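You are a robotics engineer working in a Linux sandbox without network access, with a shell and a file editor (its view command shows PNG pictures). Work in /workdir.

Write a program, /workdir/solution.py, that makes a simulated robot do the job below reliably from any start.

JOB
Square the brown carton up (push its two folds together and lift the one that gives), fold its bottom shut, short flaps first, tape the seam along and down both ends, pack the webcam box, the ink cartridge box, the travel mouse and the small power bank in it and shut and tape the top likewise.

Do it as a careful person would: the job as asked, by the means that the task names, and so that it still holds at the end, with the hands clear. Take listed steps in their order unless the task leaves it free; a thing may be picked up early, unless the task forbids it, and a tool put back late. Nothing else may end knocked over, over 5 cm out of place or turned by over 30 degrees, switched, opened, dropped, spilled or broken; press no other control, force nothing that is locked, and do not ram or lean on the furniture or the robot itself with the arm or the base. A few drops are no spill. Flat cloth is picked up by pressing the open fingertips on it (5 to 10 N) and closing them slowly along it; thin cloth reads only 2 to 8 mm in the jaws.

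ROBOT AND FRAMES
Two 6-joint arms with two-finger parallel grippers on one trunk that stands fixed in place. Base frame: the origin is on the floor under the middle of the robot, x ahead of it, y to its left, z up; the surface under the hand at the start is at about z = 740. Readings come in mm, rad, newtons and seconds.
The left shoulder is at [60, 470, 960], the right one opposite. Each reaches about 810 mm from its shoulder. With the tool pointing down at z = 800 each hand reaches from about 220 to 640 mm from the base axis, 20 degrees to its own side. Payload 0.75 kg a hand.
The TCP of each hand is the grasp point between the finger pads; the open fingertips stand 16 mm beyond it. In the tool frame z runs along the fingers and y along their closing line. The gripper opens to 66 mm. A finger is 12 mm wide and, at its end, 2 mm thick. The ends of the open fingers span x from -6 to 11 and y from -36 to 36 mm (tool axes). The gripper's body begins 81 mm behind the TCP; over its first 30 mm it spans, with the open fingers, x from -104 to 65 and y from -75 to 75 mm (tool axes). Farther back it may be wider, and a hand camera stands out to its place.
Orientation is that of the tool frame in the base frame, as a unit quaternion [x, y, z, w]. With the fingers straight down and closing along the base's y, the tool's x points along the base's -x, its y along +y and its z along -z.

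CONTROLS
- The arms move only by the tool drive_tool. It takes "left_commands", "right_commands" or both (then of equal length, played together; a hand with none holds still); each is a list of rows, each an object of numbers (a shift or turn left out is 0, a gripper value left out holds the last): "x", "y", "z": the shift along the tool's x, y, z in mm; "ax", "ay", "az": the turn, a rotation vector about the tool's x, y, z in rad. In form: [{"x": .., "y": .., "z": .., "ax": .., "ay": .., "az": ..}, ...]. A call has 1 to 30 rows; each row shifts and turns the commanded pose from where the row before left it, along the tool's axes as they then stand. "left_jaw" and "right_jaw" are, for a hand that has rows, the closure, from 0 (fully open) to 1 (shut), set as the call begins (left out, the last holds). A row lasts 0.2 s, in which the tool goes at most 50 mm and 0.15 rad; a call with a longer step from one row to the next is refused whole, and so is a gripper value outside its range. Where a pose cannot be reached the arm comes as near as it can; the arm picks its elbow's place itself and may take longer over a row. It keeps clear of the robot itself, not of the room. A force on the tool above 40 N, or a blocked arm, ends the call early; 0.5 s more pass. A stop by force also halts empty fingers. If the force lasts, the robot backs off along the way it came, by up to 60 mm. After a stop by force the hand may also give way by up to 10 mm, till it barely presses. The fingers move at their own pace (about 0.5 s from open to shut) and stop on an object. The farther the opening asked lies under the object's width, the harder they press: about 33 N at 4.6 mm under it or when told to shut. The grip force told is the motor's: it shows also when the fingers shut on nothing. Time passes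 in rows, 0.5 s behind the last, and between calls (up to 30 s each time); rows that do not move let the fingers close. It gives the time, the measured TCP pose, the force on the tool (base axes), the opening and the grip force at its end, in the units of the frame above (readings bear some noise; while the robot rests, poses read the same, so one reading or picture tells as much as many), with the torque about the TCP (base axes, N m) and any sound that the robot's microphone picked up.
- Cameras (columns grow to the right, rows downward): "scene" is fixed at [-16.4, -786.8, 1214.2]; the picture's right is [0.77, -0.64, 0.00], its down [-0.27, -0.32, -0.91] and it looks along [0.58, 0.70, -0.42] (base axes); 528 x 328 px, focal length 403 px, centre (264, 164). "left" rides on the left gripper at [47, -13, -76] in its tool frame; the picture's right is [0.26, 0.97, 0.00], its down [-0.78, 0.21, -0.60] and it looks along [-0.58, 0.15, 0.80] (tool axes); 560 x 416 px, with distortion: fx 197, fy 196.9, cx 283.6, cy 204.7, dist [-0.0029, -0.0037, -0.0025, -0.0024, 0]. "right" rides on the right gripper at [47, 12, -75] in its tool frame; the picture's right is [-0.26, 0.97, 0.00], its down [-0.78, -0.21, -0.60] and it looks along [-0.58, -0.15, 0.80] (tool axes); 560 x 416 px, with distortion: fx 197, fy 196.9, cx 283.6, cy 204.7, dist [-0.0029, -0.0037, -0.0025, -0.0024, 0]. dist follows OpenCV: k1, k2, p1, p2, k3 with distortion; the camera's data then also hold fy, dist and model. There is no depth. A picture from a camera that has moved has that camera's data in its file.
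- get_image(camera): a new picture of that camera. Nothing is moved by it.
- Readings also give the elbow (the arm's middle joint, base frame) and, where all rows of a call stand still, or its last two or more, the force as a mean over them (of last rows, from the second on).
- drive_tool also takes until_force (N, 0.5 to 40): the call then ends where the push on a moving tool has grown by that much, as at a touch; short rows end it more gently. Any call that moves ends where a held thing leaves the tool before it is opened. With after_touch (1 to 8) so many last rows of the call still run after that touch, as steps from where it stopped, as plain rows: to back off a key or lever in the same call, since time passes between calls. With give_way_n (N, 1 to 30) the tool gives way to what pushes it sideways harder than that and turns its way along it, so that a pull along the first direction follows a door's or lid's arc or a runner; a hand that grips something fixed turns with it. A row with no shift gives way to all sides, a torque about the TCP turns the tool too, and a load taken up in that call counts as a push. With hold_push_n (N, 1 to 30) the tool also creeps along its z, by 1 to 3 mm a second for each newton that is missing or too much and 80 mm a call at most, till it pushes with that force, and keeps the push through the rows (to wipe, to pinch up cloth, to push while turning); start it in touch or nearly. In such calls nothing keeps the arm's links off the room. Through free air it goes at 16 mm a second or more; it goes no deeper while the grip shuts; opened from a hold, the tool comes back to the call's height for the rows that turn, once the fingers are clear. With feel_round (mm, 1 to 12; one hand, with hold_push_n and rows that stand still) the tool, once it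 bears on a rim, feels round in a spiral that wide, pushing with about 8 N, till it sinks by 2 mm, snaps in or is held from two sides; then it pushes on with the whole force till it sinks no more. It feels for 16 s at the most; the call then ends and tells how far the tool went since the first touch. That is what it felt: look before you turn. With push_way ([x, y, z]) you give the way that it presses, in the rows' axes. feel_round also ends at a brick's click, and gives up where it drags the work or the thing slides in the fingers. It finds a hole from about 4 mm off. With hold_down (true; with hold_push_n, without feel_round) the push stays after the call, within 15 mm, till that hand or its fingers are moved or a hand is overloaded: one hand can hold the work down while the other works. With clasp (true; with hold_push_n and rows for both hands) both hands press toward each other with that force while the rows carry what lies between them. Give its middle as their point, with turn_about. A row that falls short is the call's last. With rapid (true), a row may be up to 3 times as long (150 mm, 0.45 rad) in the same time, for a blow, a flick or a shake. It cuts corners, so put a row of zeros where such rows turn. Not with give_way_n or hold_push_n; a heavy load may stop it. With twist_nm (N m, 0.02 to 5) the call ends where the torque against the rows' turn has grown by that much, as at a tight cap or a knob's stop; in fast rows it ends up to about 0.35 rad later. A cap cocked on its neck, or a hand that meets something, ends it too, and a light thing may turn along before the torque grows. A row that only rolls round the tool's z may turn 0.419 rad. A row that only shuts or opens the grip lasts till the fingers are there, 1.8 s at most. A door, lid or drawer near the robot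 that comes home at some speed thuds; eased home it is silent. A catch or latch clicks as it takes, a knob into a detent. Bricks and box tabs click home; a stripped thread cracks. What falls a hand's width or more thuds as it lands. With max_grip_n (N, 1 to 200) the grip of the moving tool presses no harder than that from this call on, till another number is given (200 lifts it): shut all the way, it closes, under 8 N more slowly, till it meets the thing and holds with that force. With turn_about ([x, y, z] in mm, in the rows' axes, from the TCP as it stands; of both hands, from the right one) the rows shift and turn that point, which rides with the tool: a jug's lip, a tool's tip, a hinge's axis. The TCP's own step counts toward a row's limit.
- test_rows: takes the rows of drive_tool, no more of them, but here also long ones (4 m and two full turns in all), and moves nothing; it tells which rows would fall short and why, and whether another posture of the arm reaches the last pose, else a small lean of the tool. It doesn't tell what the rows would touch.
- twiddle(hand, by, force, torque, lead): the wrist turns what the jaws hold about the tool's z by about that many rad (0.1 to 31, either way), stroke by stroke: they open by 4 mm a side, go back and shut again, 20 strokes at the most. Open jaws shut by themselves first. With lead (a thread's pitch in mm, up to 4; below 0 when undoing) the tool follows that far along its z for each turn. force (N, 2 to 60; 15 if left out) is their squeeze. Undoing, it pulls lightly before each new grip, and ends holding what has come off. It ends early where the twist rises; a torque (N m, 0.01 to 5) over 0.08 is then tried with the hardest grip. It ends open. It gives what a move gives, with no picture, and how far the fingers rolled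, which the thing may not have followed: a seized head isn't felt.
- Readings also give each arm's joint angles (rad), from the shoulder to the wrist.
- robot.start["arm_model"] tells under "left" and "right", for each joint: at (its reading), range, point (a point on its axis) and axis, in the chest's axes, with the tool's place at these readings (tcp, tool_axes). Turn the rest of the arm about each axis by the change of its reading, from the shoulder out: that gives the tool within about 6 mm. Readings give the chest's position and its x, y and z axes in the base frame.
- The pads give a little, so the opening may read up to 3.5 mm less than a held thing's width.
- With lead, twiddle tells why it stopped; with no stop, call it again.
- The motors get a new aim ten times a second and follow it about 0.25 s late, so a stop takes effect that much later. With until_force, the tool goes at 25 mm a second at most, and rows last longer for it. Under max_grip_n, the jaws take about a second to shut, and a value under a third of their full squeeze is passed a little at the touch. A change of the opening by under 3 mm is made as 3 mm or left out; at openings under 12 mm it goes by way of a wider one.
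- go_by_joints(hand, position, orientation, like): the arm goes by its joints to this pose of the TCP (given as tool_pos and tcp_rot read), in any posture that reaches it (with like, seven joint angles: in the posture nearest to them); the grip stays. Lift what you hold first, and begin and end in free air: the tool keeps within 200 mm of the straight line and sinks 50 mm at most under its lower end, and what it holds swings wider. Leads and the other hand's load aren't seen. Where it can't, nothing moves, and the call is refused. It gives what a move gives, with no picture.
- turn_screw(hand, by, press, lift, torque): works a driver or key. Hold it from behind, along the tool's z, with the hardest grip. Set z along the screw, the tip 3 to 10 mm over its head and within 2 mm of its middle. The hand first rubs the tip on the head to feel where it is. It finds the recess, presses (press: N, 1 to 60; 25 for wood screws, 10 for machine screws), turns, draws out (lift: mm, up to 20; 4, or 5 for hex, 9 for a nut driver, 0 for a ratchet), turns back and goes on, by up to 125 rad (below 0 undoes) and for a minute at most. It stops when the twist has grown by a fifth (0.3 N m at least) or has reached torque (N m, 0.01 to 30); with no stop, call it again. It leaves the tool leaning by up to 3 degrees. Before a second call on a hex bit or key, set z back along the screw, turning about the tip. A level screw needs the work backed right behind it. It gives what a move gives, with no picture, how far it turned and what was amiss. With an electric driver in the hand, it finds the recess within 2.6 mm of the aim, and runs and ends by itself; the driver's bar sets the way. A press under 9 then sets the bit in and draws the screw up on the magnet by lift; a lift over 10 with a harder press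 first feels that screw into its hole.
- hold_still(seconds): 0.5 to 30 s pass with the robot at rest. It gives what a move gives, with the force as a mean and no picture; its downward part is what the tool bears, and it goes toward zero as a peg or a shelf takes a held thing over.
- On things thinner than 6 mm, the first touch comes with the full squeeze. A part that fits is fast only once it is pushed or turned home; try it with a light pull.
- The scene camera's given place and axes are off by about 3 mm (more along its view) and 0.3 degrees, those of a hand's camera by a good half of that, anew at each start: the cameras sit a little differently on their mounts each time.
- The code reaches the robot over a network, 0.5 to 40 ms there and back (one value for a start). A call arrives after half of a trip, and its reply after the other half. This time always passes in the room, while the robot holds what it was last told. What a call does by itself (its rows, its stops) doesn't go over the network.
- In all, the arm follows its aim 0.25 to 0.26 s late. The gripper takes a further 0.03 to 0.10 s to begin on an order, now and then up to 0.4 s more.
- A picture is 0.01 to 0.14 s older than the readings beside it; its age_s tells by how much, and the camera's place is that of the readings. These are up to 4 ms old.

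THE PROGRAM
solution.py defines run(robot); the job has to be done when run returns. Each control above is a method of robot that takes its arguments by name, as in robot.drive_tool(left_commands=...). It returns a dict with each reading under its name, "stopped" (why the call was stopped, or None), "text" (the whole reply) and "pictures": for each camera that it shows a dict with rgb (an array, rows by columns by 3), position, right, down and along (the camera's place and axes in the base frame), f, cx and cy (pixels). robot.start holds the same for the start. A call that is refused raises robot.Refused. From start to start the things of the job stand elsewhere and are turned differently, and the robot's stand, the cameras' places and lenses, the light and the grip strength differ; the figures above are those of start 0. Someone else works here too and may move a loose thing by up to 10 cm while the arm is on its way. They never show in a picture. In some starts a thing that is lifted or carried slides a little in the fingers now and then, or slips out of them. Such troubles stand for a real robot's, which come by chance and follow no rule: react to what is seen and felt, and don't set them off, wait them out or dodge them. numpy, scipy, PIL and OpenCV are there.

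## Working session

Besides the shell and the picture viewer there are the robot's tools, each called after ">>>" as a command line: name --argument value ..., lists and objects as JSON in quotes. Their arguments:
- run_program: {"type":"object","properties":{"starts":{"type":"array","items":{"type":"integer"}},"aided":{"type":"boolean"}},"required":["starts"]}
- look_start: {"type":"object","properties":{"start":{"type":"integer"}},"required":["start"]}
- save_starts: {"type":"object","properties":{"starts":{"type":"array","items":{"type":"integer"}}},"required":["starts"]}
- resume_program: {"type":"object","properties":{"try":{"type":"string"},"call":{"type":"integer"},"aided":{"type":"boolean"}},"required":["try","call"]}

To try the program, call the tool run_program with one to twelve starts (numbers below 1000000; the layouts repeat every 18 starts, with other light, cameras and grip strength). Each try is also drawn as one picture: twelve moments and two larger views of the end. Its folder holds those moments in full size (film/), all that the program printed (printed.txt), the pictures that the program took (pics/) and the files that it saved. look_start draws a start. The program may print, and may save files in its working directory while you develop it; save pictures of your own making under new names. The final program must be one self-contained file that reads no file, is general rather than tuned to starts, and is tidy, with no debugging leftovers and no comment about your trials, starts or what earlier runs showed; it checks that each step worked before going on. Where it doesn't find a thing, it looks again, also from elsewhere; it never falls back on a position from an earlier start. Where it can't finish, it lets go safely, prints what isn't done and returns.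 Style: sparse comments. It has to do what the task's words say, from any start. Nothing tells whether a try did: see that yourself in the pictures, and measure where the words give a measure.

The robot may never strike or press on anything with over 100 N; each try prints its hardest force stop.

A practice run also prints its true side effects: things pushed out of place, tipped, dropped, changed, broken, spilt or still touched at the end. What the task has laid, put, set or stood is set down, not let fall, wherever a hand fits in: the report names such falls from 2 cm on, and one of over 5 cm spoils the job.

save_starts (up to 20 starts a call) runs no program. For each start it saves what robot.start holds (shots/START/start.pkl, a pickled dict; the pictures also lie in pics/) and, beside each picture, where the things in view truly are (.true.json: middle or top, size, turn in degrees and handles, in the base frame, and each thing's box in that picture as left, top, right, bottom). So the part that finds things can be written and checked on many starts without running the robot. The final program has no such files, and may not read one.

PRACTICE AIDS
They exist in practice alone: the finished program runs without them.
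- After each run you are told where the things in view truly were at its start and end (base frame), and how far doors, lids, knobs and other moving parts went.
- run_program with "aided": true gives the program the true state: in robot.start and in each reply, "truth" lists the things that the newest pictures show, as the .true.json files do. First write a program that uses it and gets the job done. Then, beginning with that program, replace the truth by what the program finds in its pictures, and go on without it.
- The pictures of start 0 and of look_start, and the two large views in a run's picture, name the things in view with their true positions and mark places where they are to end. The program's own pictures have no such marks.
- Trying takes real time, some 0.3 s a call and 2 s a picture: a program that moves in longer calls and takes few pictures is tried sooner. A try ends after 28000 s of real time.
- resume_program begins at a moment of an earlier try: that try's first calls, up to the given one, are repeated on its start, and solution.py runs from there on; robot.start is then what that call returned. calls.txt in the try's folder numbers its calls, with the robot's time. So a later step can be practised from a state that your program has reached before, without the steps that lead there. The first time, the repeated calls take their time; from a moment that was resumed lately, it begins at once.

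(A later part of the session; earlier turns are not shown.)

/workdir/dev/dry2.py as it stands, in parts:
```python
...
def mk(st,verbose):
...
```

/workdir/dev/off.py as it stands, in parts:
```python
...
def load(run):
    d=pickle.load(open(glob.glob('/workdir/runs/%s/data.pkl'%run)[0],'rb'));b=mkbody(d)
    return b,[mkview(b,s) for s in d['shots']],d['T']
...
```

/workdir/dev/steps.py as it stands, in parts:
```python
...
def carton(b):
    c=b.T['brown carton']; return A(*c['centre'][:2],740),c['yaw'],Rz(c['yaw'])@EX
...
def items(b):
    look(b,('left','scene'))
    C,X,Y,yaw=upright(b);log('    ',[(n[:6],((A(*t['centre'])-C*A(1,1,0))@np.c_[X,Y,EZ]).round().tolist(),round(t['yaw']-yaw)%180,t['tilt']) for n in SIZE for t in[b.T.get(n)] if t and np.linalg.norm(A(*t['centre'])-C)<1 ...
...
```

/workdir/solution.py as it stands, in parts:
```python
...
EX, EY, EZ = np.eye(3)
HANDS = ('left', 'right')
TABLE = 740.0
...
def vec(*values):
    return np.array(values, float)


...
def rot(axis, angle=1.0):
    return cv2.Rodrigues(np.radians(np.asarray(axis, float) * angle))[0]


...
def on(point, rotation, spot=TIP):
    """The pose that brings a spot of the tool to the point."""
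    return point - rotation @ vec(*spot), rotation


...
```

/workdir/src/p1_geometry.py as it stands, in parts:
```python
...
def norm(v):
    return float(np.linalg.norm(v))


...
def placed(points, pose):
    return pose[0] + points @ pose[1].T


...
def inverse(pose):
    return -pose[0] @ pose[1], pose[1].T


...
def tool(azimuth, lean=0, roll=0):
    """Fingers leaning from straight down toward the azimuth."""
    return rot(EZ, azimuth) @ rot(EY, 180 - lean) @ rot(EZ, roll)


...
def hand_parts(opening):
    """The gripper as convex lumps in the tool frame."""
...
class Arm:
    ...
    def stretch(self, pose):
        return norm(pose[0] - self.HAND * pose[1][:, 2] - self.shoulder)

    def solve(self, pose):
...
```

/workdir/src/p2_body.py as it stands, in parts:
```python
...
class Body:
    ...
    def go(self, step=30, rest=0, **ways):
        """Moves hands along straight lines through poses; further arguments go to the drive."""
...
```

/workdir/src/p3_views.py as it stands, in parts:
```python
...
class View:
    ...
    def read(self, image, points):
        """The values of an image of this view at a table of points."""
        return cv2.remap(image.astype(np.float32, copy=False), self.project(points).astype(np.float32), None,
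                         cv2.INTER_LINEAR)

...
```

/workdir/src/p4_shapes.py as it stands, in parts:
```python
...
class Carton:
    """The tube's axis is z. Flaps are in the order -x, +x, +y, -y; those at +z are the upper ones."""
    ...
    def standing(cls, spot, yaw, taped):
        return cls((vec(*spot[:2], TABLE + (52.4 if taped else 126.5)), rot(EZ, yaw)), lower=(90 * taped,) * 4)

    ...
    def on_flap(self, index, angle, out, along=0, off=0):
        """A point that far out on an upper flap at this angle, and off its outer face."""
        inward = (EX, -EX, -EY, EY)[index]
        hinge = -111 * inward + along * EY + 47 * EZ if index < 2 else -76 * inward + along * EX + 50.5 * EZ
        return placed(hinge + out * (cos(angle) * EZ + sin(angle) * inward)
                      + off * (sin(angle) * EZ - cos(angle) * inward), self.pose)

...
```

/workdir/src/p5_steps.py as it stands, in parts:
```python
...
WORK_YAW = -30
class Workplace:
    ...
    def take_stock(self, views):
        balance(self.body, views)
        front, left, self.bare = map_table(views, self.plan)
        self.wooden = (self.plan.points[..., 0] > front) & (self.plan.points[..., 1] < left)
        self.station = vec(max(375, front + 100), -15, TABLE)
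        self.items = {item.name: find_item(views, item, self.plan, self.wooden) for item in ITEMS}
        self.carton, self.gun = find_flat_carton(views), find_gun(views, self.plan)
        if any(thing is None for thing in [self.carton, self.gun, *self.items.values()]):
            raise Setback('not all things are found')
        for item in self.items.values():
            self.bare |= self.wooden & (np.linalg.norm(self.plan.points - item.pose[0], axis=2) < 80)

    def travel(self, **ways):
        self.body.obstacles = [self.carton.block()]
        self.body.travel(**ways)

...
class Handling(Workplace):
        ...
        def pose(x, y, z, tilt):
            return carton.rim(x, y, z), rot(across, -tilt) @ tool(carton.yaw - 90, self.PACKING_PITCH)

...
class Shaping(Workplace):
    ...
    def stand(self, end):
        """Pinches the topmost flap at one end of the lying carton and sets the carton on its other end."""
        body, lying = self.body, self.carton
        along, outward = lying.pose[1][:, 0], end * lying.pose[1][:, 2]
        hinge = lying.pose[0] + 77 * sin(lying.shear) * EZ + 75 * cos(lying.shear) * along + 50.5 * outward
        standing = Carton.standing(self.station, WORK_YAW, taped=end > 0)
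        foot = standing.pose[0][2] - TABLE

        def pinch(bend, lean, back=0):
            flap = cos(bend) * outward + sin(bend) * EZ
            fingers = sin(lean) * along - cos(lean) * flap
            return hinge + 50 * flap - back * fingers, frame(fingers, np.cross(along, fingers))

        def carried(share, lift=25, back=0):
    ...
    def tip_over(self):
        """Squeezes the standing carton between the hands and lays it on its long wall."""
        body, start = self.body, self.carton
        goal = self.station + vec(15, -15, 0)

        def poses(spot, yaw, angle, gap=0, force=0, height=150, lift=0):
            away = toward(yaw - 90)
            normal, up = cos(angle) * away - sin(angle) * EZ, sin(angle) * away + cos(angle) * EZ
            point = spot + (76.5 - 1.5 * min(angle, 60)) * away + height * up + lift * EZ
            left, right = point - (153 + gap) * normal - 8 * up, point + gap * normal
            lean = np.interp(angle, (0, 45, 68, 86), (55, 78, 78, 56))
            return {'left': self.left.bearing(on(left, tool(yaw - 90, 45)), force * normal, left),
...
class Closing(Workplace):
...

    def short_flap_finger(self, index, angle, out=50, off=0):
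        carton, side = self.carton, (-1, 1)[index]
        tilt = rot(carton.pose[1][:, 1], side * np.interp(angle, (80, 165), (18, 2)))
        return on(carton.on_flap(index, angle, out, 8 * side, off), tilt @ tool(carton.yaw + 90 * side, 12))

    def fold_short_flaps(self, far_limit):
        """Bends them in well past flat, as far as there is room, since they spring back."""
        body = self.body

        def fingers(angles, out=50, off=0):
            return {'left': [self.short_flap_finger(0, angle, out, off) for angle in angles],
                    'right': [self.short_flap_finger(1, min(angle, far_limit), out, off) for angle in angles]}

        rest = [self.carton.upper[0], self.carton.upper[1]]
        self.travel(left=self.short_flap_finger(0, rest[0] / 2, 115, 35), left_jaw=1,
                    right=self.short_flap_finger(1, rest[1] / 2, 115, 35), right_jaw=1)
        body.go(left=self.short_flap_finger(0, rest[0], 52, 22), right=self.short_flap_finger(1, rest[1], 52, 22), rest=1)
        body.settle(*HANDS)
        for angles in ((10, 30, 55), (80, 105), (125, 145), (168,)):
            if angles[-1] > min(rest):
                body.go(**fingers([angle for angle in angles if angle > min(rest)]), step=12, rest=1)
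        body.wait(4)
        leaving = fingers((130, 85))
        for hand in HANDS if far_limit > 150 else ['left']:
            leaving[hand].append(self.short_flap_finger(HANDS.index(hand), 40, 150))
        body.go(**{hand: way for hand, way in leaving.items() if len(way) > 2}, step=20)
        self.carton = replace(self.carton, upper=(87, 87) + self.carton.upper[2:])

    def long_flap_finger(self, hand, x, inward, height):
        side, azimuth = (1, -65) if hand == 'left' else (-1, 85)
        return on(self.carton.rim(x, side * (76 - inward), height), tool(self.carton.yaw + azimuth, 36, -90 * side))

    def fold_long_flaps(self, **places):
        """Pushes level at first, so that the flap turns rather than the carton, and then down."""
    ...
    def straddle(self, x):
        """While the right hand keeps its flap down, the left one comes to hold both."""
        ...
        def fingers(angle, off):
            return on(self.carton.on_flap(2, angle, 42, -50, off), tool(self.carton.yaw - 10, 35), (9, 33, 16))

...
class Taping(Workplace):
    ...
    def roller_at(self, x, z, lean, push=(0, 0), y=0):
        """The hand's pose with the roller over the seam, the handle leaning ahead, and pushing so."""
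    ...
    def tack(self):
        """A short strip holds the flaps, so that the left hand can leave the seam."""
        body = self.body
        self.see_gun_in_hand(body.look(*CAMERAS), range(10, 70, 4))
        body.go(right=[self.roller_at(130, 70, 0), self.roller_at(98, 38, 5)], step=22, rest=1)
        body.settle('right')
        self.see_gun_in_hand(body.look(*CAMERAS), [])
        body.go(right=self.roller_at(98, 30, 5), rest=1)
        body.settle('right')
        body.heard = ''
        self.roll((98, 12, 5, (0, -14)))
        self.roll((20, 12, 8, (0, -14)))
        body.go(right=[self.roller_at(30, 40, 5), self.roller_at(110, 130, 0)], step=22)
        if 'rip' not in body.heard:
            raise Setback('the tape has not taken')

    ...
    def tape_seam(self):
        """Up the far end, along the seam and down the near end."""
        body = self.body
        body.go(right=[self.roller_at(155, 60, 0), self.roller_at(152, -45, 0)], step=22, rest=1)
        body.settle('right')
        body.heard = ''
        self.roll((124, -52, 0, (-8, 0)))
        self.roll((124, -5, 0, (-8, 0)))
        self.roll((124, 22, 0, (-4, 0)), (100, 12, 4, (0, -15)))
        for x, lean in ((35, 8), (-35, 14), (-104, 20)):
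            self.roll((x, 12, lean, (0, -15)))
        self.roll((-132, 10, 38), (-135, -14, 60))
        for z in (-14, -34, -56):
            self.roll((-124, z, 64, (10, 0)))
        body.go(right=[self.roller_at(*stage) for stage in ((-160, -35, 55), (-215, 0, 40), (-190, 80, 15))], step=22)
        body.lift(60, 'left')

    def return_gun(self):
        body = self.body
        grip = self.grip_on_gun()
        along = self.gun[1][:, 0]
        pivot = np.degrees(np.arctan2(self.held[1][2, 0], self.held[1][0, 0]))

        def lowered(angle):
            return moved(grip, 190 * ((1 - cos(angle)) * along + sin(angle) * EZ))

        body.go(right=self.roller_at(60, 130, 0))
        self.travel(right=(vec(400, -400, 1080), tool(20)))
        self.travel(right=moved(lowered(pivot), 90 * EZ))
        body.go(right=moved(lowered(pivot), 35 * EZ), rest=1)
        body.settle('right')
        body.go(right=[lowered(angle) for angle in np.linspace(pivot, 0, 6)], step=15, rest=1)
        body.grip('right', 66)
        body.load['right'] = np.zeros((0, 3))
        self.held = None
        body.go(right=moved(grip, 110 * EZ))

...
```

```bash
cd /workdir; export OMP_NUM_THREADS=1 OPENBLAS_NUM_THREADS=1; cat > dev/t10.py <<'E'
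LIB=1
exec(open('/workdir/dev/dry2.py').read())
j,k=mk(0,[])
for x in (375,400):
  for taped in (0,1):
    j.carton=Carton.standing(vec(x,-15,740),-30,taped)
    print('x',x,'taped',taped)
    for idx,arm in ((0,j.left),(1,j.right)):
        for a,out,off in ((0,115,35),(0,52,22),(55,50,0),(105,50,0),(168,50,0),(40,150,0)):
            p=j.short_flap_finger(idx,a,out,off);print(idx,a,out,p[0],arm.solve(p),round(arm.stretch(p)))
E
python dev/t10.py
```

```text
x 375 taped 0
0 0 115 [ 240.4   53.9 1044. ] [ 67.    4.2  90.6  -1.   63.7 -54.7] 466
0 0 52 [251.7  47.4 981. ] [ 65.8   8.2  97.5  -0.6  52.7 -55.8] 442
0 55 50 [306.2  15.9 957.7] [ 61.   19.   86.5   1.6  53.  -61.6] 480
0 105 50 [313.7  11.6 916.4] [ 59.5  25.1  84.3   5.   53.3 -64.3] 487
0 168 50 [283.6  29.  880.9] [ 59.3  27.8  86.   11.1  59.  -66. ] 481
0 40 150 [ 354.2  -11.8 1043.9] [ 57.7  28.   55.7   2.6  74.9 -64.4] 561
1 0 115 [ 509.6  -83.9 1044. ] [ 33.6  53.7  11.2  22.8 110.3 -15.6] 638
1 0 52 [498.3 -77.4 981. ] [ 34.8  58.9  11.2  22.  105.1 -16.6] 608
1 55 50 [443.8 -45.9 957.7] [ 40.7  43.   46.   20.8  85.4 -18. ] 578
1 105 50 [436.3 -41.6 916.4] [ 43.2  41.5  56.   16.6  75.2 -18.7] 560
1 168 50 [466.4 -59.  880.9] [ 43.5  42.5  59.8   5.7  66.7 -18.1] 552
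1 40 150 [ 395.8  -18.2 1043.9] [46.4 42.2 30.9 20.3 98.4 -7.2] 597
x 375 taped 1
0 0 115 [240.4  53.9 969.9] [ 67.    7.  101.4  -1.2  50.1 -54.4] 428
0 0 52 [251.7  47.4 906.9] [ 65.8  13.5 105.4  -0.7  39.6 -55.6] 413
0 55 50 [306.2  15.9 883.6] [ 61.   24.3  93.4   2.   40.8 -62.1] 457
0 105 50 [313.7  11.6 842.3] [ 59.5  31.1  89.6   6.   42.  -65.8] 470
0 168 50 [283.6  29.  806.8] [ 59.3  34.8  89.8  12.7  48.5 -68.8] 469
0 40 150 [354.2 -11.8 969.8] [ 57.7  28.2  69.5   2.9  60.9 -65.1] 529
1 0 115 [509.6 -83.9 969.9] [ 33.6  60.   11.2  22.  104.5 -18.1] 610
1 0 52 [498.3 -77.4 906.9] [ 34.8  51.6  39.7  21.3  85.4 -24.4] 587
1 55 50 [443.8 -45.9 883.6] [ 40.7  45.   56.6  21.6  73.6 -22.6] 559
1 105 50 [436.3 -41.6 842.3] [ 43.2  45.6  62.8  17.7  64.7 -22.1] 546
1 168 50 [466.4 -59.  806.8] [ 43.5  47.9  64.6   6.3  56.7 -19.3] 541
1 40 150 [395.8 -18.2 969.8] [ 46.4  38.3  52.3  20.3  82.  -13.2] 567
x 400 taped 0
0 0 115 [ 265.4   53.9 1044. ] [ 63.6   6.2  88.    0.4  64.3 -58.4] 475
0 0 52 [276.7  47.4 981. ] [ 62.6  10.2  94.8   0.9  53.5 -59.8] 452
0 55 50 [331.2  15.9 957.7] [ 58.3  21.4  82.8   2.8  54.4 -64.8] 491
0 105 50 [338.7  11.6 916.4] [ 56.9  27.5  80.3   5.8  55.1 -67.1] 499
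0 168 50 [308.6  29.  880.9] [ 56.7  30.2  81.9  11.2  61.1 -68.3] 494
0 40 150 [ 379.2  -11.8 1043.9] [ 55.3  31.9  49.2   3.4  77.7 -66.7] 573
1 0 115 [ 534.6  -83.9 1044. ] [ 32.3  54.5  11.2  22.8 110.  -17.1] 657
1 0 52 [523.3 -77.4 981. ] [ 33.4  59.5  11.2  22.1 105.  -18.1] 628
1 55 50 [468.8 -45.9 957.7] [ 39.1  50.8  31.5  20.9  92.2 -17.2] 596
1 105 50 [461.3 -41.6 916.4] [ 41.4  46.9  46.   16.5  80.1 -19. ] 578
1 168 50 [491.4 -59.  880.9] [ 41.7  47.4  50.8   5.9  71.1 -19.5] 570
1 40 150 [ 420.8  -18.2 1043.9] [ 44.5  52.6  11.2  21.3 107.6  -5.5] 613
x 400 taped 1
0 0 115 [265.4  53.9 969.9] [ 63.6   8.8  98.9   0.4  50.7 -58.5] 437
0 0 52 [276.7  47.4 906.9] [ 62.6  15.3 102.7   1.1  40.5 -60.1] 423
0 55 50 [331.2  15.9 883.6] [ 58.3  26.4  89.8   3.4  42.4 -65.7] 469
0 105 50 [338.7  11.6 842.3] [ 56.9  33.3  85.6   6.9  44.1 -68.7] 483
0 168 50 [308.6  29.  806.8] [ 56.7  36.9  85.8  12.7  50.8 -71. ] 482
0 40 150 [379.2 -11.8 969.8] [ 55.3  31.3  64.3   3.8  63.1 -67.7] 542
1 0 115 [534.6 -83.9 969.9] [ 32.3  60.6  11.2  22.1 104.4 -19.6] 630
1 0 52 [523.3 -77.4 906.9] [ 33.4  66.1  11.2  21.6  98.9 -20.6] 608
1 55 50 [468.8 -45.9 883.6] [ 39.1  50.5  46.2  21.3  78.8 -22.4] 578
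1 105 50 [461.3 -41.6 842.3] [ 41.4  50.1  54.1  17.4  69.2 -22.5] 564
1 168 50 [491.4 -59.  806.8] [ 41.7  52.2  56.2   6.4  60.9 -20.6] 560
1 40 150 [420.8 -18.2 969.8] [ 44.5  43.8  42.2  20.3  86.8 -13.5] 584
```

```bash
cd /workdir; export OMP_NUM_THREADS=1 OPENBLAS_NUM_THREADS=1; python - <<'E'
import re
s=open('src/p5_steps.py').read()
s=s.replace("""        tilt = rot(carton.pose[1][:, 1], side * np.interp(angle, (80, 165), (18, 2)))
        return on(carton.on_flap(index, angle, out, 8 * side, off), tilt @ tool(carton.yaw + 90 * side, 12))
""","""        tilt = rot(carton.pose[1][:, 1], side * np.interp(angle, (80, 165), ((24, 10)[index], 2)))
        pitch = np.interp(angle - out / 8, (-15, 60), ((12, 36)[index], 12))
        return on(carton.on_flap(index, angle, out, 8 * side, off), tilt @ tool(carton.yaw + 90 * side, pitch))
""")
s=s.replace("self.short_flap_finger(HANDS.index(hand), 40, 150)","self.short_flap_finger(HANDS.index(hand), 15, 115)")
s=s.replace("leaving = fingers((130, 85))","leaving = fingers((130, 80))")
s=s.replace("standing = Carton.standing(self.station, WORK_YAW, taped=end > 0)","standing = Carton.standing(self.station + 15 * end * EY, WORK_YAW, taped=end > 0)")
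s=s.replace("self.station = vec(max(375, front + 100), -15, TABLE)","self.station = vec(max(375, front + 100), -30, TABLE)")
s=s.replace("goal = self.station + vec(15, -15, 0)","goal = self.station + 15 * EX")
open('src/p5_steps.py','w').write(s)
E
cat > dev/t10.py <<'E'
LIB=1
exec(open('/workdir/dev/dry2.py').read())
j,k=mk(0,[])
PTS=vec(*(a + share * (b - a) for part in hand_parts(0) for a, b in combinations(part, 2) for share in np.linspace(0,1,15)))
for x in (375,400):
  for taped in (0,1):
    j.carton=Carton.standing(vec(x,-45+30*taped,740),-30,taped)
    print('x',x,'taped',taped)
    for a,out,off in ((0,115,35),(0,52,22),(30,50,0),(55,50,0),(80,50,0),(105,50,0),(135,50,0),(168,50,0),(15,115,0)):
        o=[];P=[]
        for idx,arm in ((0,j.left),(1,j.right)):
            p=j.short_flap_finger(idx,a,out,off);P.append(placed(PTS,p));L=placed(P[-1],inverse(j.carton.pose))
            cl=min((np.abs(L-vec(0,s*76,37))-vec(111,1,88)).max(1).min() for s in(1,-1))
            o.append('%d clear %.0f'%(arm.stretch(p),cl))
        print(a,out,o,'gap %.0f'%np.linalg.norm(P[0][::3,None]-P[1][None,::3],axis=2).min())
E
rm v/stock*.pkl; python dev/t10.py
```

```text
x 375 taped 0
0 115 ['471 clear 57', '531 clear 53'] gap 202
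0 52 ['448 clear 44', '509 clear 17'] gap 176
30 50 ['478 clear 25', '521 clear 18'] gap 82
55 50 ['485 clear 9', '540 clear 15'] gap 49
80 50 ['485 clear 5', '544 clear 6'] gap 31
105 50 ['498 clear 2', '535 clear 2'] gap 18
135 50 ['506 clear 2', '531 clear 2'] gap 25
168 50 ['506 clear 2', '532 clear 2'] gap 58
15 115 ['512 clear 56', '522 clear 52'] gap 73
x 375 taped 1
0 115 ['409 clear 57', '517 clear 53'] gap 202
0 52 ['394 clear 44', '503 clear 17'] gap 176
30 50 ['428 clear 25', '517 clear 18'] gap 82
55 50 ['437 clear 9', '538 clear 15'] gap 49
80 50 ['440 clear 5', '545 clear 6'] gap 31
105 50 ['456 clear 2', '540 clear 2'] gap 18
135 50 ['466 clear 2', '538 clear 2'] gap 25
168 50 ['468 clear 2', '541 clear 2'] gap 58
15 115 ['455 clear 56', '508 clear 52'] gap 73
x 400 taped 0
0 115 ['479 clear 57', '551 clear 53'] gap 202
0 52 ['457 clear 44', '529 clear 17'] gap 176
30 50 ['488 clear 25', '540 clear 18'] gap 82
55 50 ['496 clear 9', '558 clear 15'] gap 49
80 50 ['496 clear 5', '562 clear 6'] gap 31
105 50 ['509 clear 2', '553 clear 2'] gap 18
135 50 ['518 clear 2', '549 clear 2'] gap 25
168 50 ['518 clear 2', '551 clear 2'] gap 58
15 115 ['522 clear 56', '539 clear 52'] gap 73
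x 400 taped 1
0 115 ['418 clear 57', '537 clear 53'] gap 202
0 52 ['404 clear 44', '523 clear 17'] gap 176
30 50 ['439 clear 25', '536 clear 18'] gap 82
55 50 ['449 clear 9', '556 clear 15'] gap 49
80 50 ['452 clear 5', '563 clear 6'] gap 31
105 50 ['468 clear 2', '558 clear 2'] gap 18
135 50 ['480 clear 2', '556 clear 2'] gap 25
168 50 ['482 clear 2', '559 clear 2'] gap 58
15 115 ['465 clear 56', '526 clear 52'] gap 73
```

```bash
cd /workdir; export OMP_NUM_THREADS=1 OPENBLAS_NUM_THREADS=1; cat > dev/t10.py <<'E'
LIB=1
exec(open('/workdir/dev/dry2.py').read())
PT=[vec(*(a + share * (b - a)  for a, b in combinations(part, 2) for share in np.linspace(0,1,15))) for part in hand_parts(0)]
c=Carton.standing(vec(400,0,740),-30,1)
for pitch in (8,12,16,20,25):
  for y in (8,16,24,32):
    o=[]
    for a,t in ((105,18),(168,2)):
        p=on(c.on_flap(0,a,50,-y,0),rot(c.pose[1][:,1],-t)@tool(-120,pitch))
        o.append([int(min((np.abs(placed(placed(P,p),inverse(c.pose))-vec(0,s*76,37))-vec(111,1,88)).max(1).min() for s in(1,-1))) for P in PT[2:5]])
    print(pitch,y,o)
E
python dev/t10.py
```

```text
8 8 [[40, 9, 21], [40, 9, 0]]
8 16 [[38, 17, 21], [38, 17, 0]]
8 24 [[30, 25, 21], [30, 25, 2]]
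8 32 [[22, 33, 21], [22, 33, 9]]
12 8 [[32, 2, 24], [32, 2, 5]]
12 16 [[40, 10, 24], [40, 10, 4]]
12 24 [[37, 18, 24], [37, 18, 2]]
12 32 [[29, 26, 24], [29, 26, 2]]
16 8 [[25, 0, 28], [25, 0, 10]]
16 16 [[33, 3, 27], [33, 3, 8]]
16 24 [[41, 11, 27], [41, 11, 7]]
16 32 [[35, 19, 27], [35, 19, 4]]
20 8 [[18, 0, 32], [18, 0, 15]]
20 16 [[26, 0, 30], [26, 0, 13]]
20 24 [[34, 5, 29], [34, 5, 11]]
20 32 [[42, 13, 29], [42, 13, 9]]
25 8 [[10, 0, 37], [10, 0, 21]]
25 16 [[18, 0, 35], [18, 0, 19]]
25 24 [[26, 0, 33], [26, 0, 16]]
25 32 [[34, 6, 31], [34, 6, 14]]
```

```bash
cd /workdir; export OMP_NUM_THREADS=1 OPENBLAS_NUM_THREADS=1; sed -i 's/carton.on_flap(index, angle, out, 8 \* side, off)/carton.on_flap(index, angle, out, 14 * side, off)/; s/def short_flap_finger(self, index, angle, out=50, off=0)/def short_flap_finger(self, index, angle, out=47, off=0)/; s/def fingers(angles, out=50, off=0)/def fingers(angles, out=47, off=0)/' src/p5_steps.py; python dev/dry2.py seal2 0 3
```

```text
start 0
clear             t 128 gap 999 l q2<57 q3<139 q4 -23..80 q5>23 q6 -151..130 str 568 low -1 jump 9 | r q2<-26 q3<142 q4 5..24 q5>31 q6 -32..-9 str 297 low 272 jump 5
     [('ink', [508.0, 300.0], -90), ('web', [604.0, 300.0], -90), ('tra', [332.0, 300.0], -90), ('sma', [428.0, 300.0], -90)]
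 drag             t 144 gap  13 l q2<63 q3<108 q4 -0..2 q5>15 q6 -3..0 str 573 low -5 jump 5 | r q2<36 q3<142 q4 -0..5 q5>19 q6 -9..0 str 435 low -4 jump 8
 pop              t 153 gap 999 l q2<38 q3<107 q4 5..55 q5>28 q6 -8..6 str 417 low -26 jump 3 | r q2<31 q3<133 q4 7..56 q5>41 q6 -136..-15 str 353 low -5 jump 9
square            t 187 gap  16 l q2<43 q3<118 q4 2..97 q5>29 q6 -54..51 str 573 low -33 jump 11 | r q2<25 q3<119 q4 2..51 q5>44 q6 -123..-4 str 427 low 38 jump 9
stand             t 204 gap  40 l q2<33 q3<108 q4 -96..2 q5>48 q6 -3..48 str 558 low 121 jump 10 | r q2<-25 q3<112 q4 2..2 q5>59 q6 -4..-4 str 412 low 352 jump 2
 fold_short_flaps t 222 gap  22 l q2<33 q3<95 q4 -7..10 q5>45 q6 -63..-3 str 516 low 125 jump 6 | r q2<39 q3<106 q4 2..28 q5>55 q6 -36..-4 str 550 low 125 jump 6
 fold_long_flaps  t 236 gap   5 l q2<45 q3<94 q4 -4..32 q5>58 q6 -51..35 str 589 low 139 jump 5 | r q2<17 q3<117 q4 2..20 q5>23 q6 -23..73 str 518 low 139 jump 6
close             t 248 gap   5 l q2<43 q3<94 q4 -27..31 q5>35 q6 21..45 str 584 low 154 jump 8 | r q2<12 q3<106 q4 2..13 q5>27 q6 -4..74 str 432 low 164 jump 6
seal FAILED gun()
    ~~~~~~~~~~~~~^^
  File "/workdir/dev/dry2.py", line 47, in g
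    r=f(*a,**kw);k.report(' '+n);return r
  File "/workdir/src/p5_steps.py", line 560, in take_gun
    self.travel(right=self.roller_at(150, 110, 0))
    ~~~~~~~~~~~^^^^^^^^^^^^^^^^^^^^^^^^^^^^^^^^^^^
  File "/workdir/src/p5_steps.py", line 46, in travel
    self.body.travel(**ways)
    ~~~~~~~~~~~~~~~~^^^^^^^^
  File "/workdir/src/p2_body.py", line 129, in travel
    way = self.swing(hand, pose)
  File "/workdir/src/p2_body.py", line 110, in swing
    raise Setback('a pose is out of reach')
Setback: a pose is out of reach

start 3
clear             t 164 gap   8 l q2<56 q3<129 q4 -29..30 q5>28 q6 -138..138 str 564 low 1 jump 8 | r q2<55 q3<146 q4 -0..37 q5>33 q6 -96..0 str 559 low 22 jump 9
     [('ink', [380.0, 380.0], -90), ('web', [556.0, 268.0], -90), ('tra', [380.0, 524.0], -115), ('sma', [428.0, 268.0], 0)]
 drag             t 182 gap  12 l q2<58 q3<127 q4 -0..2 q5>32 q6 -3..0 str 553 low -5 jump 5 | r q2<37 q3<146 q4 -0..37 q5>5 q6 -96..0 str 442 low -4 jump 9
 pop              t 190 gap 999 l q2<39 q3<106 q4 5..53 q5>30 q6 -7..6 str 424 low -26 jump 3 | r q2<32 q3<132 q4 7..54 q5>42 q6 -134..-15 str 363 low -5 jump 9
square            t 224 gap  16 l q2<43 q3<116 q4 2..94 q5>30 q6 -52..50 str 579 low -33 jump 10 | r q2<26 q3<117 q4 2..50 q5>45 q6 -122..-4 str 435 low 38 jump 9
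stand             t 241 gap  41 l q2<33 q3<108 q4 -97..2 q5>49 q6 -3..48 str 564 low 121 jump 10 | r q2<-24 q3<111 q4 2..2 q5>58 q6 -4..-4 str 420 low 352 jump 2
 fold_short_flaps t 260 gap  22 l q2<35 q3<92 q4 -5..10 q5>46 q6 -65..-3 str 525 low 125 jump 6 | r q2<44 q3<104 q4 2..28 q5>59 q6 -36..-4 str 568 low 125 jump 6
close FAILED kdir/src/p5_steps.py", line 494, in close_empty
    self.travel(left_jaw=1, right_jaw=1, **{hand: self.long_flap_finger(hand, 48, -38, 125) for hand in HANDS})
    ~~~~~~~~~~~^^^^^^^^^^^^^^^^^^^^^^^^^^^^^^^^^^^^^^^^^^^^^^^^^^^^^^^^^^^^^^^^^^^^^^^^^^^^^^^^^^^^^^^^^^^^^^^^
  File "/workdir/src/p5_steps.py", line 46, in travel
    self.body.travel(**ways)
    ~~~~~~~~~~~~~~~~^^^^^^^^
  File "/workdir/src/p2_body.py", line 129, in travel
    way = self.swing(hand, pose)
  File "/workdir/src/p2_body.py", line 110, in swing
    raise Setback('a pose is out of reach')
Setback: a pose is out of reach
```

```bash
cd /workdir; export OMP_NUM_THREADS=1 OPENBLAS_NUM_THREADS=1; python - <<'E'
s=open('src/p5_steps.py').read()
s=s.replace("self.travel(right=self.roller_at(150, 110, 0))","self.travel(right=self.roller_at(120, 60, 0))")
s=s.replace("body.go(right=[self.roller_at(130, 70, 0), self.roller_at(98, 38, 5)], step=22, rest=1)","body.go(right=self.roller_at(98, 38, 5), step=22, rest=1)")
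s=s.replace("self.roller_at(30, 40, 5), self.roller_at(110, 130, 0)]","self.roller_at(30, 40, 5), self.roller_at(60, 100, 0)]")
s=s.replace("self.roller_at(155, 60, 0), self.roller_at(152, -45, 0)]","self.roller_at(150, 35, 0), self.roller_at(152, -45, 0)]")
s=s.replace("body.go(right=self.roller_at(60, 130, 0))","body.go(right=self.roller_at(-20, 95, 0))")
s=s.replace("""{hand: self.long_flap_finger(hand, 48, -38, 125) for hand in HANDS})
        self.fold_long_flaps(left=48, right=48)
        self.straddle(48)""","""{hand: self.long_flap_finger(hand, 0, -38, 112) for hand in HANDS})
        self.fold_long_flaps(left=0, right=0)
        self.fold_long_flaps(right=55)
        self.straddle(0)""")
open('src/p5_steps.py','w').write(s)
E
python dev/dry2.py seal2 0 3 | cut -c1-200
```

```text
start 0
clear             t 128 gap 999 l q2<57 q3<139 q4 -23..80 q5>23 q6 -151..130 str 568 low -1 jump 9 | r q2<-26 q3<142 q4 5..24 q5>31 q6 -32..-9 str 297 low 272 jump 5
     [('ink', [508.0, 300.0], -90), ('web', [604.0, 300.0], -90), ('tra', [332.0, 300.0], -90), ('sma', [428.0, 300.0], -90)]
 drag             t 144 gap  13 l q2<63 q3<108 q4 -0..2 q5>15 q6 -3..0 str 573 low -5 jump 5 | r q2<36 q3<142 q4 -0..5 q5>19 q6 -9..0 str 435 low -4 jump 8
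 pop              t 153 gap 999 l q2<38 q3<107 q4 5..55 q5>28 q6 -8..6 str 417 low -26 jump 3 | r q2<31 q3<133 q4 7..56 q5>41 q6 -136..-15 str 353 low -5 jump 9
square            t 187 gap  16 l q2<43 q3<118 q4 2..97 q5>29 q6 -54..51 str 573 low -33 jump 11 | r q2<25 q3<119 q4 2..51 q5>44 q6 -123..-4 str 427 low 38 jump 9
stand             t 204 gap  40 l q2<33 q3<108 q4 -96..2 q5>48 q6 -3..48 str 558 low 121 jump 10 | r q2<-25 q3<112 q4 2..2 q5>59 q6 -4..-4 str 412 low 352 jump 2
 fold_short_flaps t 222 gap  22 l q2<33 q3<95 q4 -7..10 q5>45 q6 -63..-3 str 516 low 125 jump 6 | r q2<39 q3<106 q4 2..28 q5>55 q6 -36..-4 str 550 low 125 jump 6
 fold_long_flaps  t 236 gap   5 l q2<34 q3<94 q4 -4..35 q5>50 q6 -51..32 str 541 low 139 jump 5 | r q2<17 q3<119 q4 2..20 q5>21 q6 -23..85 str 518 low 139 jump 7
 fold_long_flaps  t 245 gap   5 r q2<15 q3<116 q4 7..17 q5>23 q6 65..80 str 434 low 139 jump 4
close             t 257 gap  32 l q2<33 q3<94 q4 -27..33 q5>35 q6 22..45 str 541 low 154 jump 7 | r q2<12 q3<106 q4 2..14 q5>27 q6 -4..74 str 432 low 164 jump 6
 take_gun         t 284 gap 999 r q2<31 q3<110 q4 0..20 q5>40 q6 -28..167 str 574 low 1 jump 7
 tack             t 292 gap  17 r q2<21 q3<83 q4 1..17 q5>44 q6 -31..-13 str 585 low 337 jump 9
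 hold_beside_seam t 298 gap  76 l q2<34 q3<90 q4 -25..40 q5>37 q6 12..43 str 533 low 139 jump 9
 tape_seam        t 326 gap  57 l q2<33 q3<75 q4 36..39 q5>57 q6 15..19 str 527 low 159 jump 3 | r q2<40 q3<86 q4 -77..27 q5>43 q6 -41..38 str 581 low 194 jump 6
seal              t 357 gap  23 l q2<26 q3<94 q4 2..33 q5>62 q6 -3..17 str 521 low 220 jump 5 | r q2<31 q3<110 q4 -25..8 q5>40 q6 -10..169 str 567 low 1 jump 6
tip               t 380 gap  99 l q2<44 q3<99 q4 1..59 q5>40 q6 -101..-2 str 553 low 137 jump 8 | r q2<45 q3<129 q4 3..104 q5>43 q6 -163..-6 str 404 low 2 jump 9
stand2            t 401 gap 149 l q2<43 q3<117 q4 -27..152 q5>8 q6 -77..59 str 552 low 121 jump 11 | r q2<-24 q3<122 q4 2..3 q5>52 q6 -6..-4 str 365 low 318 jump 2
 stow             t 430 gap 102 l q2<51 q3<113 q4 0..33 q5>49 q6 -100..-2 str 570 low 26 jump 8
 stow             t 462 gap 103 l q2<55 q3<113 q4 0..28 q5>49 q6 -92..-2 str 570 low 26 jump 8
 stow             t 492 gap 103 l q2<53 q3<136 q4 1..58 q5>28 q6 -124..-3 str 570 low 4 jump 9
 stow             t 522 gap 101 l q2<50 q3<116 q4 1..43 q5>37 q6 -110..-3 str 570 low 3 jump 9
pack              t 522 gap 999 
 fold_short_flaps t 542 gap  22 l q2<35 q3<113 q4 -9..19 q5>30 q6 -68..-4 str 551 low 51 jump 7 | r q2<46 q3<117 q4 2..31 q5>46 q6 -39..-4 str 552 low 78 jump 6
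 fold_long_flaps  t 554 gap   8 l q2<34 q3<92 q4 -2..46 q5>39 q6 -53..17 str 482 low 65 jump 5
 fold_long_flaps  t 567 gap   6 r q2<44 q3<119 q4 10..21 q5>13 q6 -18..73 str 570 low 65 jump 9
close2            t 579 gap  41 l q2<31 q3<108 q4 -40..43 q5>22 q6 10..59 str 477 low 80 jump 10 | r q2<23 q3<117 q4 2..17 q5>16 q6 -4..75 str 422 low 90 jump 6
 take_gun         t 606 gap 999 r q2<31 q3<115 q4 0..21 q5>40 q6 -31..167 str 546 low 1 jump 7
 tack             t 614 gap  16 r q2<20 q3<89 q4 -2..18 q5>32 q6 -31..-9 str 555 low 262 jump 5
 hold_beside_seam t 620 gap  71 l q2<37 q3<102 q4 -37..48 q5>24 q6 -2..55 str 493 low 65 jump 10
 tape_seam        t 649 gap  56 l q2<35 q3<86 q4 43..46 q5>49 q6 1..6 str 488 low 85 jump 3 | r q2<52 q3<91 q4 -78..30 q5>31 q6 -45..43 str 580 low 118 jump 6
seal2             t 680 gap  22 l q2<27 q3<113 q4 2..39 q5>51 q6 -4..5 str 479 low 148 jump 5 | r q2<31 q3<117 q4 -28..7 q5>40 q6 -10..169 str 546 low 1 jump 6
start 3
clear             t 164 gap   8 l q2<56 q3<129 q4 -29..30 q5>28 q6 -138..138 str 564 low 1 jump 8 | r q2<55 q3<146 q4 -0..37 q5>33 q6 -96..0 str 559 low 22 jump 9
     [('ink', [380.0, 380.0], -90), ('web', [556.0, 268.0], -90), ('tra', [380.0, 524.0], -115), ('sma', [428.0, 268.0], 0)]
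 drag             t 182 gap  12 l q2<58 q3<127 q4 -0..2 q5>32 q6 -3..0 str 553 low -5 jump 5 | r q2<37 q3<146 q4 -0..37 q5>5 q6 -96..0 str 442 low -4 jump 9
 pop              t 190 gap 999 l q2<39 q3<106 q4 5..53 q5>30 q6 -7..6 str 424 low -26 jump 3 | r q2<32 q3<132 q4 7..54 q5>42 q6 -134..-15 str 363 low -5 jump 9
square            t 224 gap  16 l q2<43 q3<116 q4 2..94 q5>30 q6 -52..50 str 579 low -33 jump 10 | r q2<26 q3<117 q4 2..50 q5>45 q6 -122..-4 str 435 low 38 jump 9
stand             t 241 gap  41 l q2<33 q3<108 q4 -97..2 q5>49 q6 -3..48 str 564 low 121 jump 10 | r q2<-24 q3<111 q4 2..2 q5>58 q6 -4..-4 str 420 low 352 jump 2
 fold_short_flaps t 260 gap  22 l q2<35 q3<92 q4 -5..10 q5>46 q6 -65..-3 str 525 low 125 jump 6 | r q2<44 q3<104 q4 2..28 q5>59 q6 -36..-4 str 568 low 125 jump 6
 fold_long_flaps  t 274 gap   5 l q2<38 q3<92 q4 -2..34 q5>54 q6 -53..31 str 559 low 139 jump 6 | r q2<21 q3<116 q4 2..20 q5>23 q6 -23..80 str 536 low 139 jump 6
 fold_long_flaps  t 283 gap   5 r q2<18 q3<112 q4 10..19 q5>25 q6 61..74 str 451 low 139 jump 4
close             t 294 gap  32 l q2<36 q3<90 q4 -24..33 q5>35 q6 18..40 str 558 low 154 jump 7 | r q2<15 q3<104 q4 2..16 q5>29 q6 -4..70 str 448 low 164 jump 6
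 take_gun         t 321 gap 999 r q2<31 q3<110 q4 0..21 q5>40 q6 -28..167 str 591 low 1 jump 7
 tack             t 330 gap  16 r q2<29 q3<79 q4 4..20 q5>45 q6 -32..-17 str 599 low 336 jump 9
 hold_beside_seam t 336 gap  76 l q2<38 q3<87 q4 -22..39 q5>37 q6 13..38 str 551 low 139 jump 9
 tape_seam        t 364 gap  55 l q2<36 q3<68 q4 36..38 q5>60 q6 15..19 str 544 low 159 jump 3 | r q2<39 q3<83 q4 -78..27 q5>44 q6 -41..38 str 597 low 194 jump 8
seal              t 395 gap  18 l q2<30 q3<92 q4 2..32 q5>64 q6 -3..17 str 537 low 223 jump 5 | r q2<31 q3<110 q4 -23..9 q5>40 q6 -13..169 str 574 low 1 jump 6
tip               t 418 gap  96 l q2<49 q3<94 q4 1..57 q5>42 q6 -98..-2 str 574 low 137 jump 8 | r q2<47 q3<124 q4 3..102 q5>45 q6 -158..-5 str 413 low 2 jump 9
stand2            t 438 gap 144 l q2<45 q3<114 q4 -26..145 q5>11 q6 -72..55 str 560 low 121 jump 11 | r q2<-21 q3<120 q4 2..3 q5>51 q6 -5..-4 str 374 low 318 jump 2
 stow             t 468 gap 100 l q2<55 q3<128 q4 1..42 q5>39 q6 -122..-3 str 585 low 26 jump 9
 stow             t 499 gap 103 l q2<60 q3<111 q4 0..30 q5>50 q6 -92..-2 str 585 low 26 jump 8
 stow             t 534 gap 102 l q2<57 q3<136 q4 -60..25 q5>27 q6 -91..122 str 585 low 4 jump 9
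 stow             t 566 gap 100 l q2<53 q3<122 q4 -51..26 q5>18 q6 -91..81 str 585 low 3 jump 9
pack              t 566 gap 999 
 fold_short_flaps t 586 gap  22 l q2<37 q3<111 q4 -6..19 q5>32 q6 -70..-4 str 566 low 51 jump 8 | r q2<50 q3<115 q4 2..30 q5>49 q6 -39..-4 str 570 low 78 jump 6
 fold_long_flaps  t 598 gap   8 l q2<37 q3<89 q4 0..44 q5>42 q6 -57..17 str 501 low 65 jump 5
 fold_long_flaps  t 611 gap   6 r q2<49 q3<115 q4 10..23 q5>16 q6 -19..69 str 587 low 65 jump 9
close2            t 622 gap  40 l q2<34 q3<104 q4 -36..42 q5>22 q6 11..52 str 495 low 80 jump 10 | r q2<26 q3<115 q4 2..19 q5>19 q6 -4..71 str 438 low 90 jump 6
 take_gun         t 649 gap 999 r q2<31 q3<113 q4 -0..21 q5>40 q6 -31..167 str 563 low 1 jump 7
 tack             t 657 gap  15 r q2<25 q3<85 q4 1..18 q5>33 q6 -34..-13 str 570 low 261 jump 6
 hold_beside_seam t 664 gap  76 l q2<40 q3<99 q4 -32..46 q5>24 q6 -0..48 str 512 low 65 jump 10
 tape_seam        t 693 gap  54 l q2<38 q3<80 q4 41..44 q5>52 q6 2..7 str 508 low 85 jump 2 | r q2<51 q3<88 q4 -80..30 q5>32 q6 -45..44 str 577 low 119 jump 5
seal2             t 723 gap  15 l q2<29 q3<111 q4 2..37 q5>50 q6 -4..6 str 497 low 150 jump 6 | r q2<31 q3<115 q4 -26..9 q5>40 q6 -12..169 str 550 low 1 jump 6
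```

```bash
cd /workdir; python - <<'E'
import pickle,glob
d=pickle.load(open(glob.glob('runs/056_start0/data.pkl')[0],'rb'))
for k,v in d['T'].items(): print(k,str(v)[:260])
E
ls runs/056_start0; head -5 runs/056_start0/calls.txt; tail -2 runs/056_start0/calls.txt; python - <<'E'
import pickle
d=pickle.load(open('/workdir/runs/056_start0/data.pkl','rb'));print(d['shots'][-1]['n'])
E
```

```text
brown carton {'name': 'brown carton', 'centre': [432.0, -212.0, 742.0], 'size': [220.0, 101.0, 4.0], 'yaw': -89.0, 'tilt': 0, 'foot_top_z': [740.0, 743.0], 'n': 29}
webcam box {'name': 'webcam box', 'centre': [571.0, 35.0, 765.0], 'size': [85.0, 52.0, 50.0], 'yaw': 45.0, 'tilt': 0, 'foot_top_z': [740.0, 790.0], 'n': 29}
inside {'name': 'brown carton inside', 'top': [387.0, -213.0, 818.0], 'size': [208.0, 138.0], 'yaw': -89.0, 'n': 29}
ink cartridge box {'name': 'ink cartridge box', 'centre': [605.0, 148.0, 764.0], 'size': [90.0, 36.0, 48.0], 'yaw': -34.0, 'tilt': 0, 'foot_top_z': [740.0, 788.0], 'n': 29}
travel mouse {'name': 'travel mouse', 'centre': [428.0, -31.0, 756.0], 'size': [55.0, 94.0, 33.0], 'yaw': 2.0, 'tilt': 0, 'foot_top_z': [740.0, 773.0], 'n': 29}
small power bank {'name': 'small power bank', 'centre': [442.0, 138.0, 751.0], 'size': [98.0, 44.0, 23.0], 'yaw': -98.0, 'tilt': 0, 'foot_top_z': [740.0, 763.0], 'n': 29}
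back wall {'name': 'brown carton back wall', 'centre': [435.0, -361.0, 751.0], 'moves': 'turns', 'axis': [-1.0, -0.02, 0.0], 'pivot': [437.0, -471.0, 749.0], 'now': 178.0, 'shut_open': [90.0, 0.0], 'n': 29}
back bottom flap {'name': 'brown carton back bottom flap', 'centre': [346.0, -363.0, 751.0], 'handles': [[317.0, -400.0, 751.0]], 'moves': 'turns', 'axis': [0.02, -1.0, 0.0], 'pivot': [384.0, -363.0, 751.0], 'now': 0.0, 'shut_open': [90.0, 0.0], 'n': 29}
right wall {'name': 'brown carton right wall', 'centre': [436.0, -397.0, 744.0], 'moves': 'turns', 'axis': [-1.0, -0.02, 0.0], 'pivot': [434.0, -322.0, 743.0], 'now': 2.0, 'shut_open': [90.0, 0.0], 'n': 29}
back top flap {'name': 'brown carton back top flap', 'centre': [524.0, -359.0, 751.0], 'handles': [[553.0, -359.0, 751.0]], 'moves': 'turns', 'axis': [-0.02, 1.0, 0.0], 'pivot': [486.0, -360.0, 751.0], 'now': 0.0, 'shut_open': [90.0, 0.0], 'n': 29}
right bottom flap {'name': 'brown carton right bottom flap', 'centre': [351.0, -398.0, 744.0], 'handles': [[320.0, -375.0, 744.0]], 'moves': 'turns', 'axis': [-0.02, 1.0, -0.03], 'pivot': [389.0, -398.0, 744.0], 'now': -0.0, 'shut_open': [90.0, 0.0], 'n': 29}
right top flap {'name': 'brown carton right top flap', 'centre': [521.0, -395.0, 744.0], 'handles': [[550.0, -394.0, 744.0]], 'moves': 'turns', 'axis': [0.02, -1.0, 0.03], 'pivot': [482.0, -395.0, 744.0], 'now': -0.0, 'shut_open': [90.0, 0.0], 'n': 29}
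left wall {'name': 'brown carton left wall', 'centre': [431.0, -176.0, 748.0], 'moves': 'turns', 'axis': [-1.0, -0.02, 0.0], 'pivot': [432.0, -251.0, 749.0], 'now': 2.0, 'shut_open': [90.0, 0.0], 'n': 29}
front bottom flap {'name': 'brown carton front bottom flap', 'centre': [343.0, -213.0, 742.0], 'handles': [[312.0, -178.0, 742.0]], 'moves': 'turns', 'axis': [-0.02, 1.0, 0.0], 'pivot': [381.0, -213.0, 742.0], 'now': 0.0, 'shut_open': [90.0, 0.0], 'n': 29}
front top flap {'name': 'brown carton front top flap', 'centre': [520.0, -210.0, 742.0], 'handles': [[550.0, -209.0, 742.0]], 'moves': 'turns', 'axis': [0.02, -1.0, 0.0], 'pivot': [482.0, -210.0, 742.0], 'now': 0.0, 'shut_open': [90.0, 0.0], 'n': 29}
left bottom flap {'name': 'brown carton left bottom flap', 'centre': [346.0, -178.0, 748.0], 'handles': [[317.0, -203.0, 749.0]], 'moves': 'turns', 'axis': [0.02, -1.0, 0.03], 'pivot': [384.0, -177.0, 748.0], 'now': 0.0, 'shut_open': [90.0, 0.0], 'n': 29}
folded red t-shirt {'name': 'folded red t-shirt', 'centre': [470.0, 520.0, 771.0], 'size': [189.0, 229.0, 21.0], 'yaw': -89.0, 'tilt': 0, 'foot_top_z': [758.0, 783.0], 'n': 25}
folded cream t-shirt {'name': 'folded cream t-shirt', 'centre': [473.0, 524.0, 750.0], 'size': [189.0, 229.0, 21.0], 'yaw': -91.0, 'tilt': 0, 'foot_top_z': [738.0, 762.0], 'n': 22}
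blue tape gun {'name': 'blue tape gun', 'centre': [489.0, -558.0, 769.0], 'size': [307.0, 125.0, 58.0], 'yaw': -1.0, 'tilt': 0, 'foot_top_z': [740.0, 798.0], 'handles': [[395.0, -573.0, 769.0]], 'n': 22}
left top flap {'name': 'brown carton left top flap', 'centre': [516.0, -175.0, 748.0], 'handles': [[546.0, -174.0, 748.0]], 'moves': 'turns', 'axis': [-0.02, 1.0, -0.03], 'pivot': [478.0, -175.0, 748.0], 'now': 0.0, 'shut_open': [90.0, 0.0], 'n': 19}
calls.txt
data.pkl
film
film.png
log.txt
pics
printed.txt
solution.py
1 0.0 s get_image
2 3.6 s drive_tool
3 3.7 s get_image
4 3.7 s get_image
5 6.5 s drive_tool
28 30.0 s get_image
29 30.1 s get_image
29
```

```bash
cd /workdir; df -h . | tail -1; du -sh runs; ls runs/056_start0/pics | head -8; python - <<'E'
import pickle,cv2,glob,numpy as np
d=pickle.load(open('/workdir/runs/056_start0/data.pkl','rb'));s=d['shots'][2];print(s['n'],s['camera'],{k:v for k,v in s['pic'].items() if k!='rgb'})
a=cv2.imdecode(s['pic']['rgb'],1)
for f in sorted(glob.glob('/workdir/runs/056_start0/pics/*.png'))[:7]:
    b=cv2.imread(f)[...,::-1];print(f,b.shape,b.shape==a.shape and np.abs(a.astype(int)-b).max())
E
ls runs/054*/pics | wc -l; ls runs/053*/pics | tail -3
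```

```text
/dev/vda        252G  2.3G   79G   3% /
812M	runs
000_left.json
000_left.png
000_right.json
000_right.png
000_scene.json
000_scene.png
001_scene.json
001_scene.png
4 right {'position': array([ 228. , -504. , 1144.7]), 'right': array([-0.5541,  0.8116,  0.185 ]), 'down': array([ 0.2306, -0.064 ,  0.971 ]), 'along': array([ 0.7999,  0.5807, -0.1517]), 'f': 197.0, 'cx': 283.6, 'cy': 204.7, 'fy': 196.9, 'dist': array([-0.0029, -0.0037, -0.0025, -0.0024,  0.    ]), 'model': 'radial', 'age_s': 0.089}
/workdir/runs/056_start0/pics/000_left.png (416, 560, 3) 194
/workdir/runs/056_start0/pics/000_right.png (416, 560, 3) 203
/workdir/runs/056_start0/pics/000_scene.png (328, 528, 3) False
/workdir/runs/056_start0/pics/001_scene.png (328, 528, 3) False
/workdir/runs/056_start0/pics/003_left.png (416, 560, 3) 249
/workdir/runs/056_start0/pics/004_right.png (416, 560, 3) 0
/workdir/runs/056_start0/pics/007_left.png (416, 560, 3) 180
54
534_scene.png
536_scene.json
536_scene.png
```

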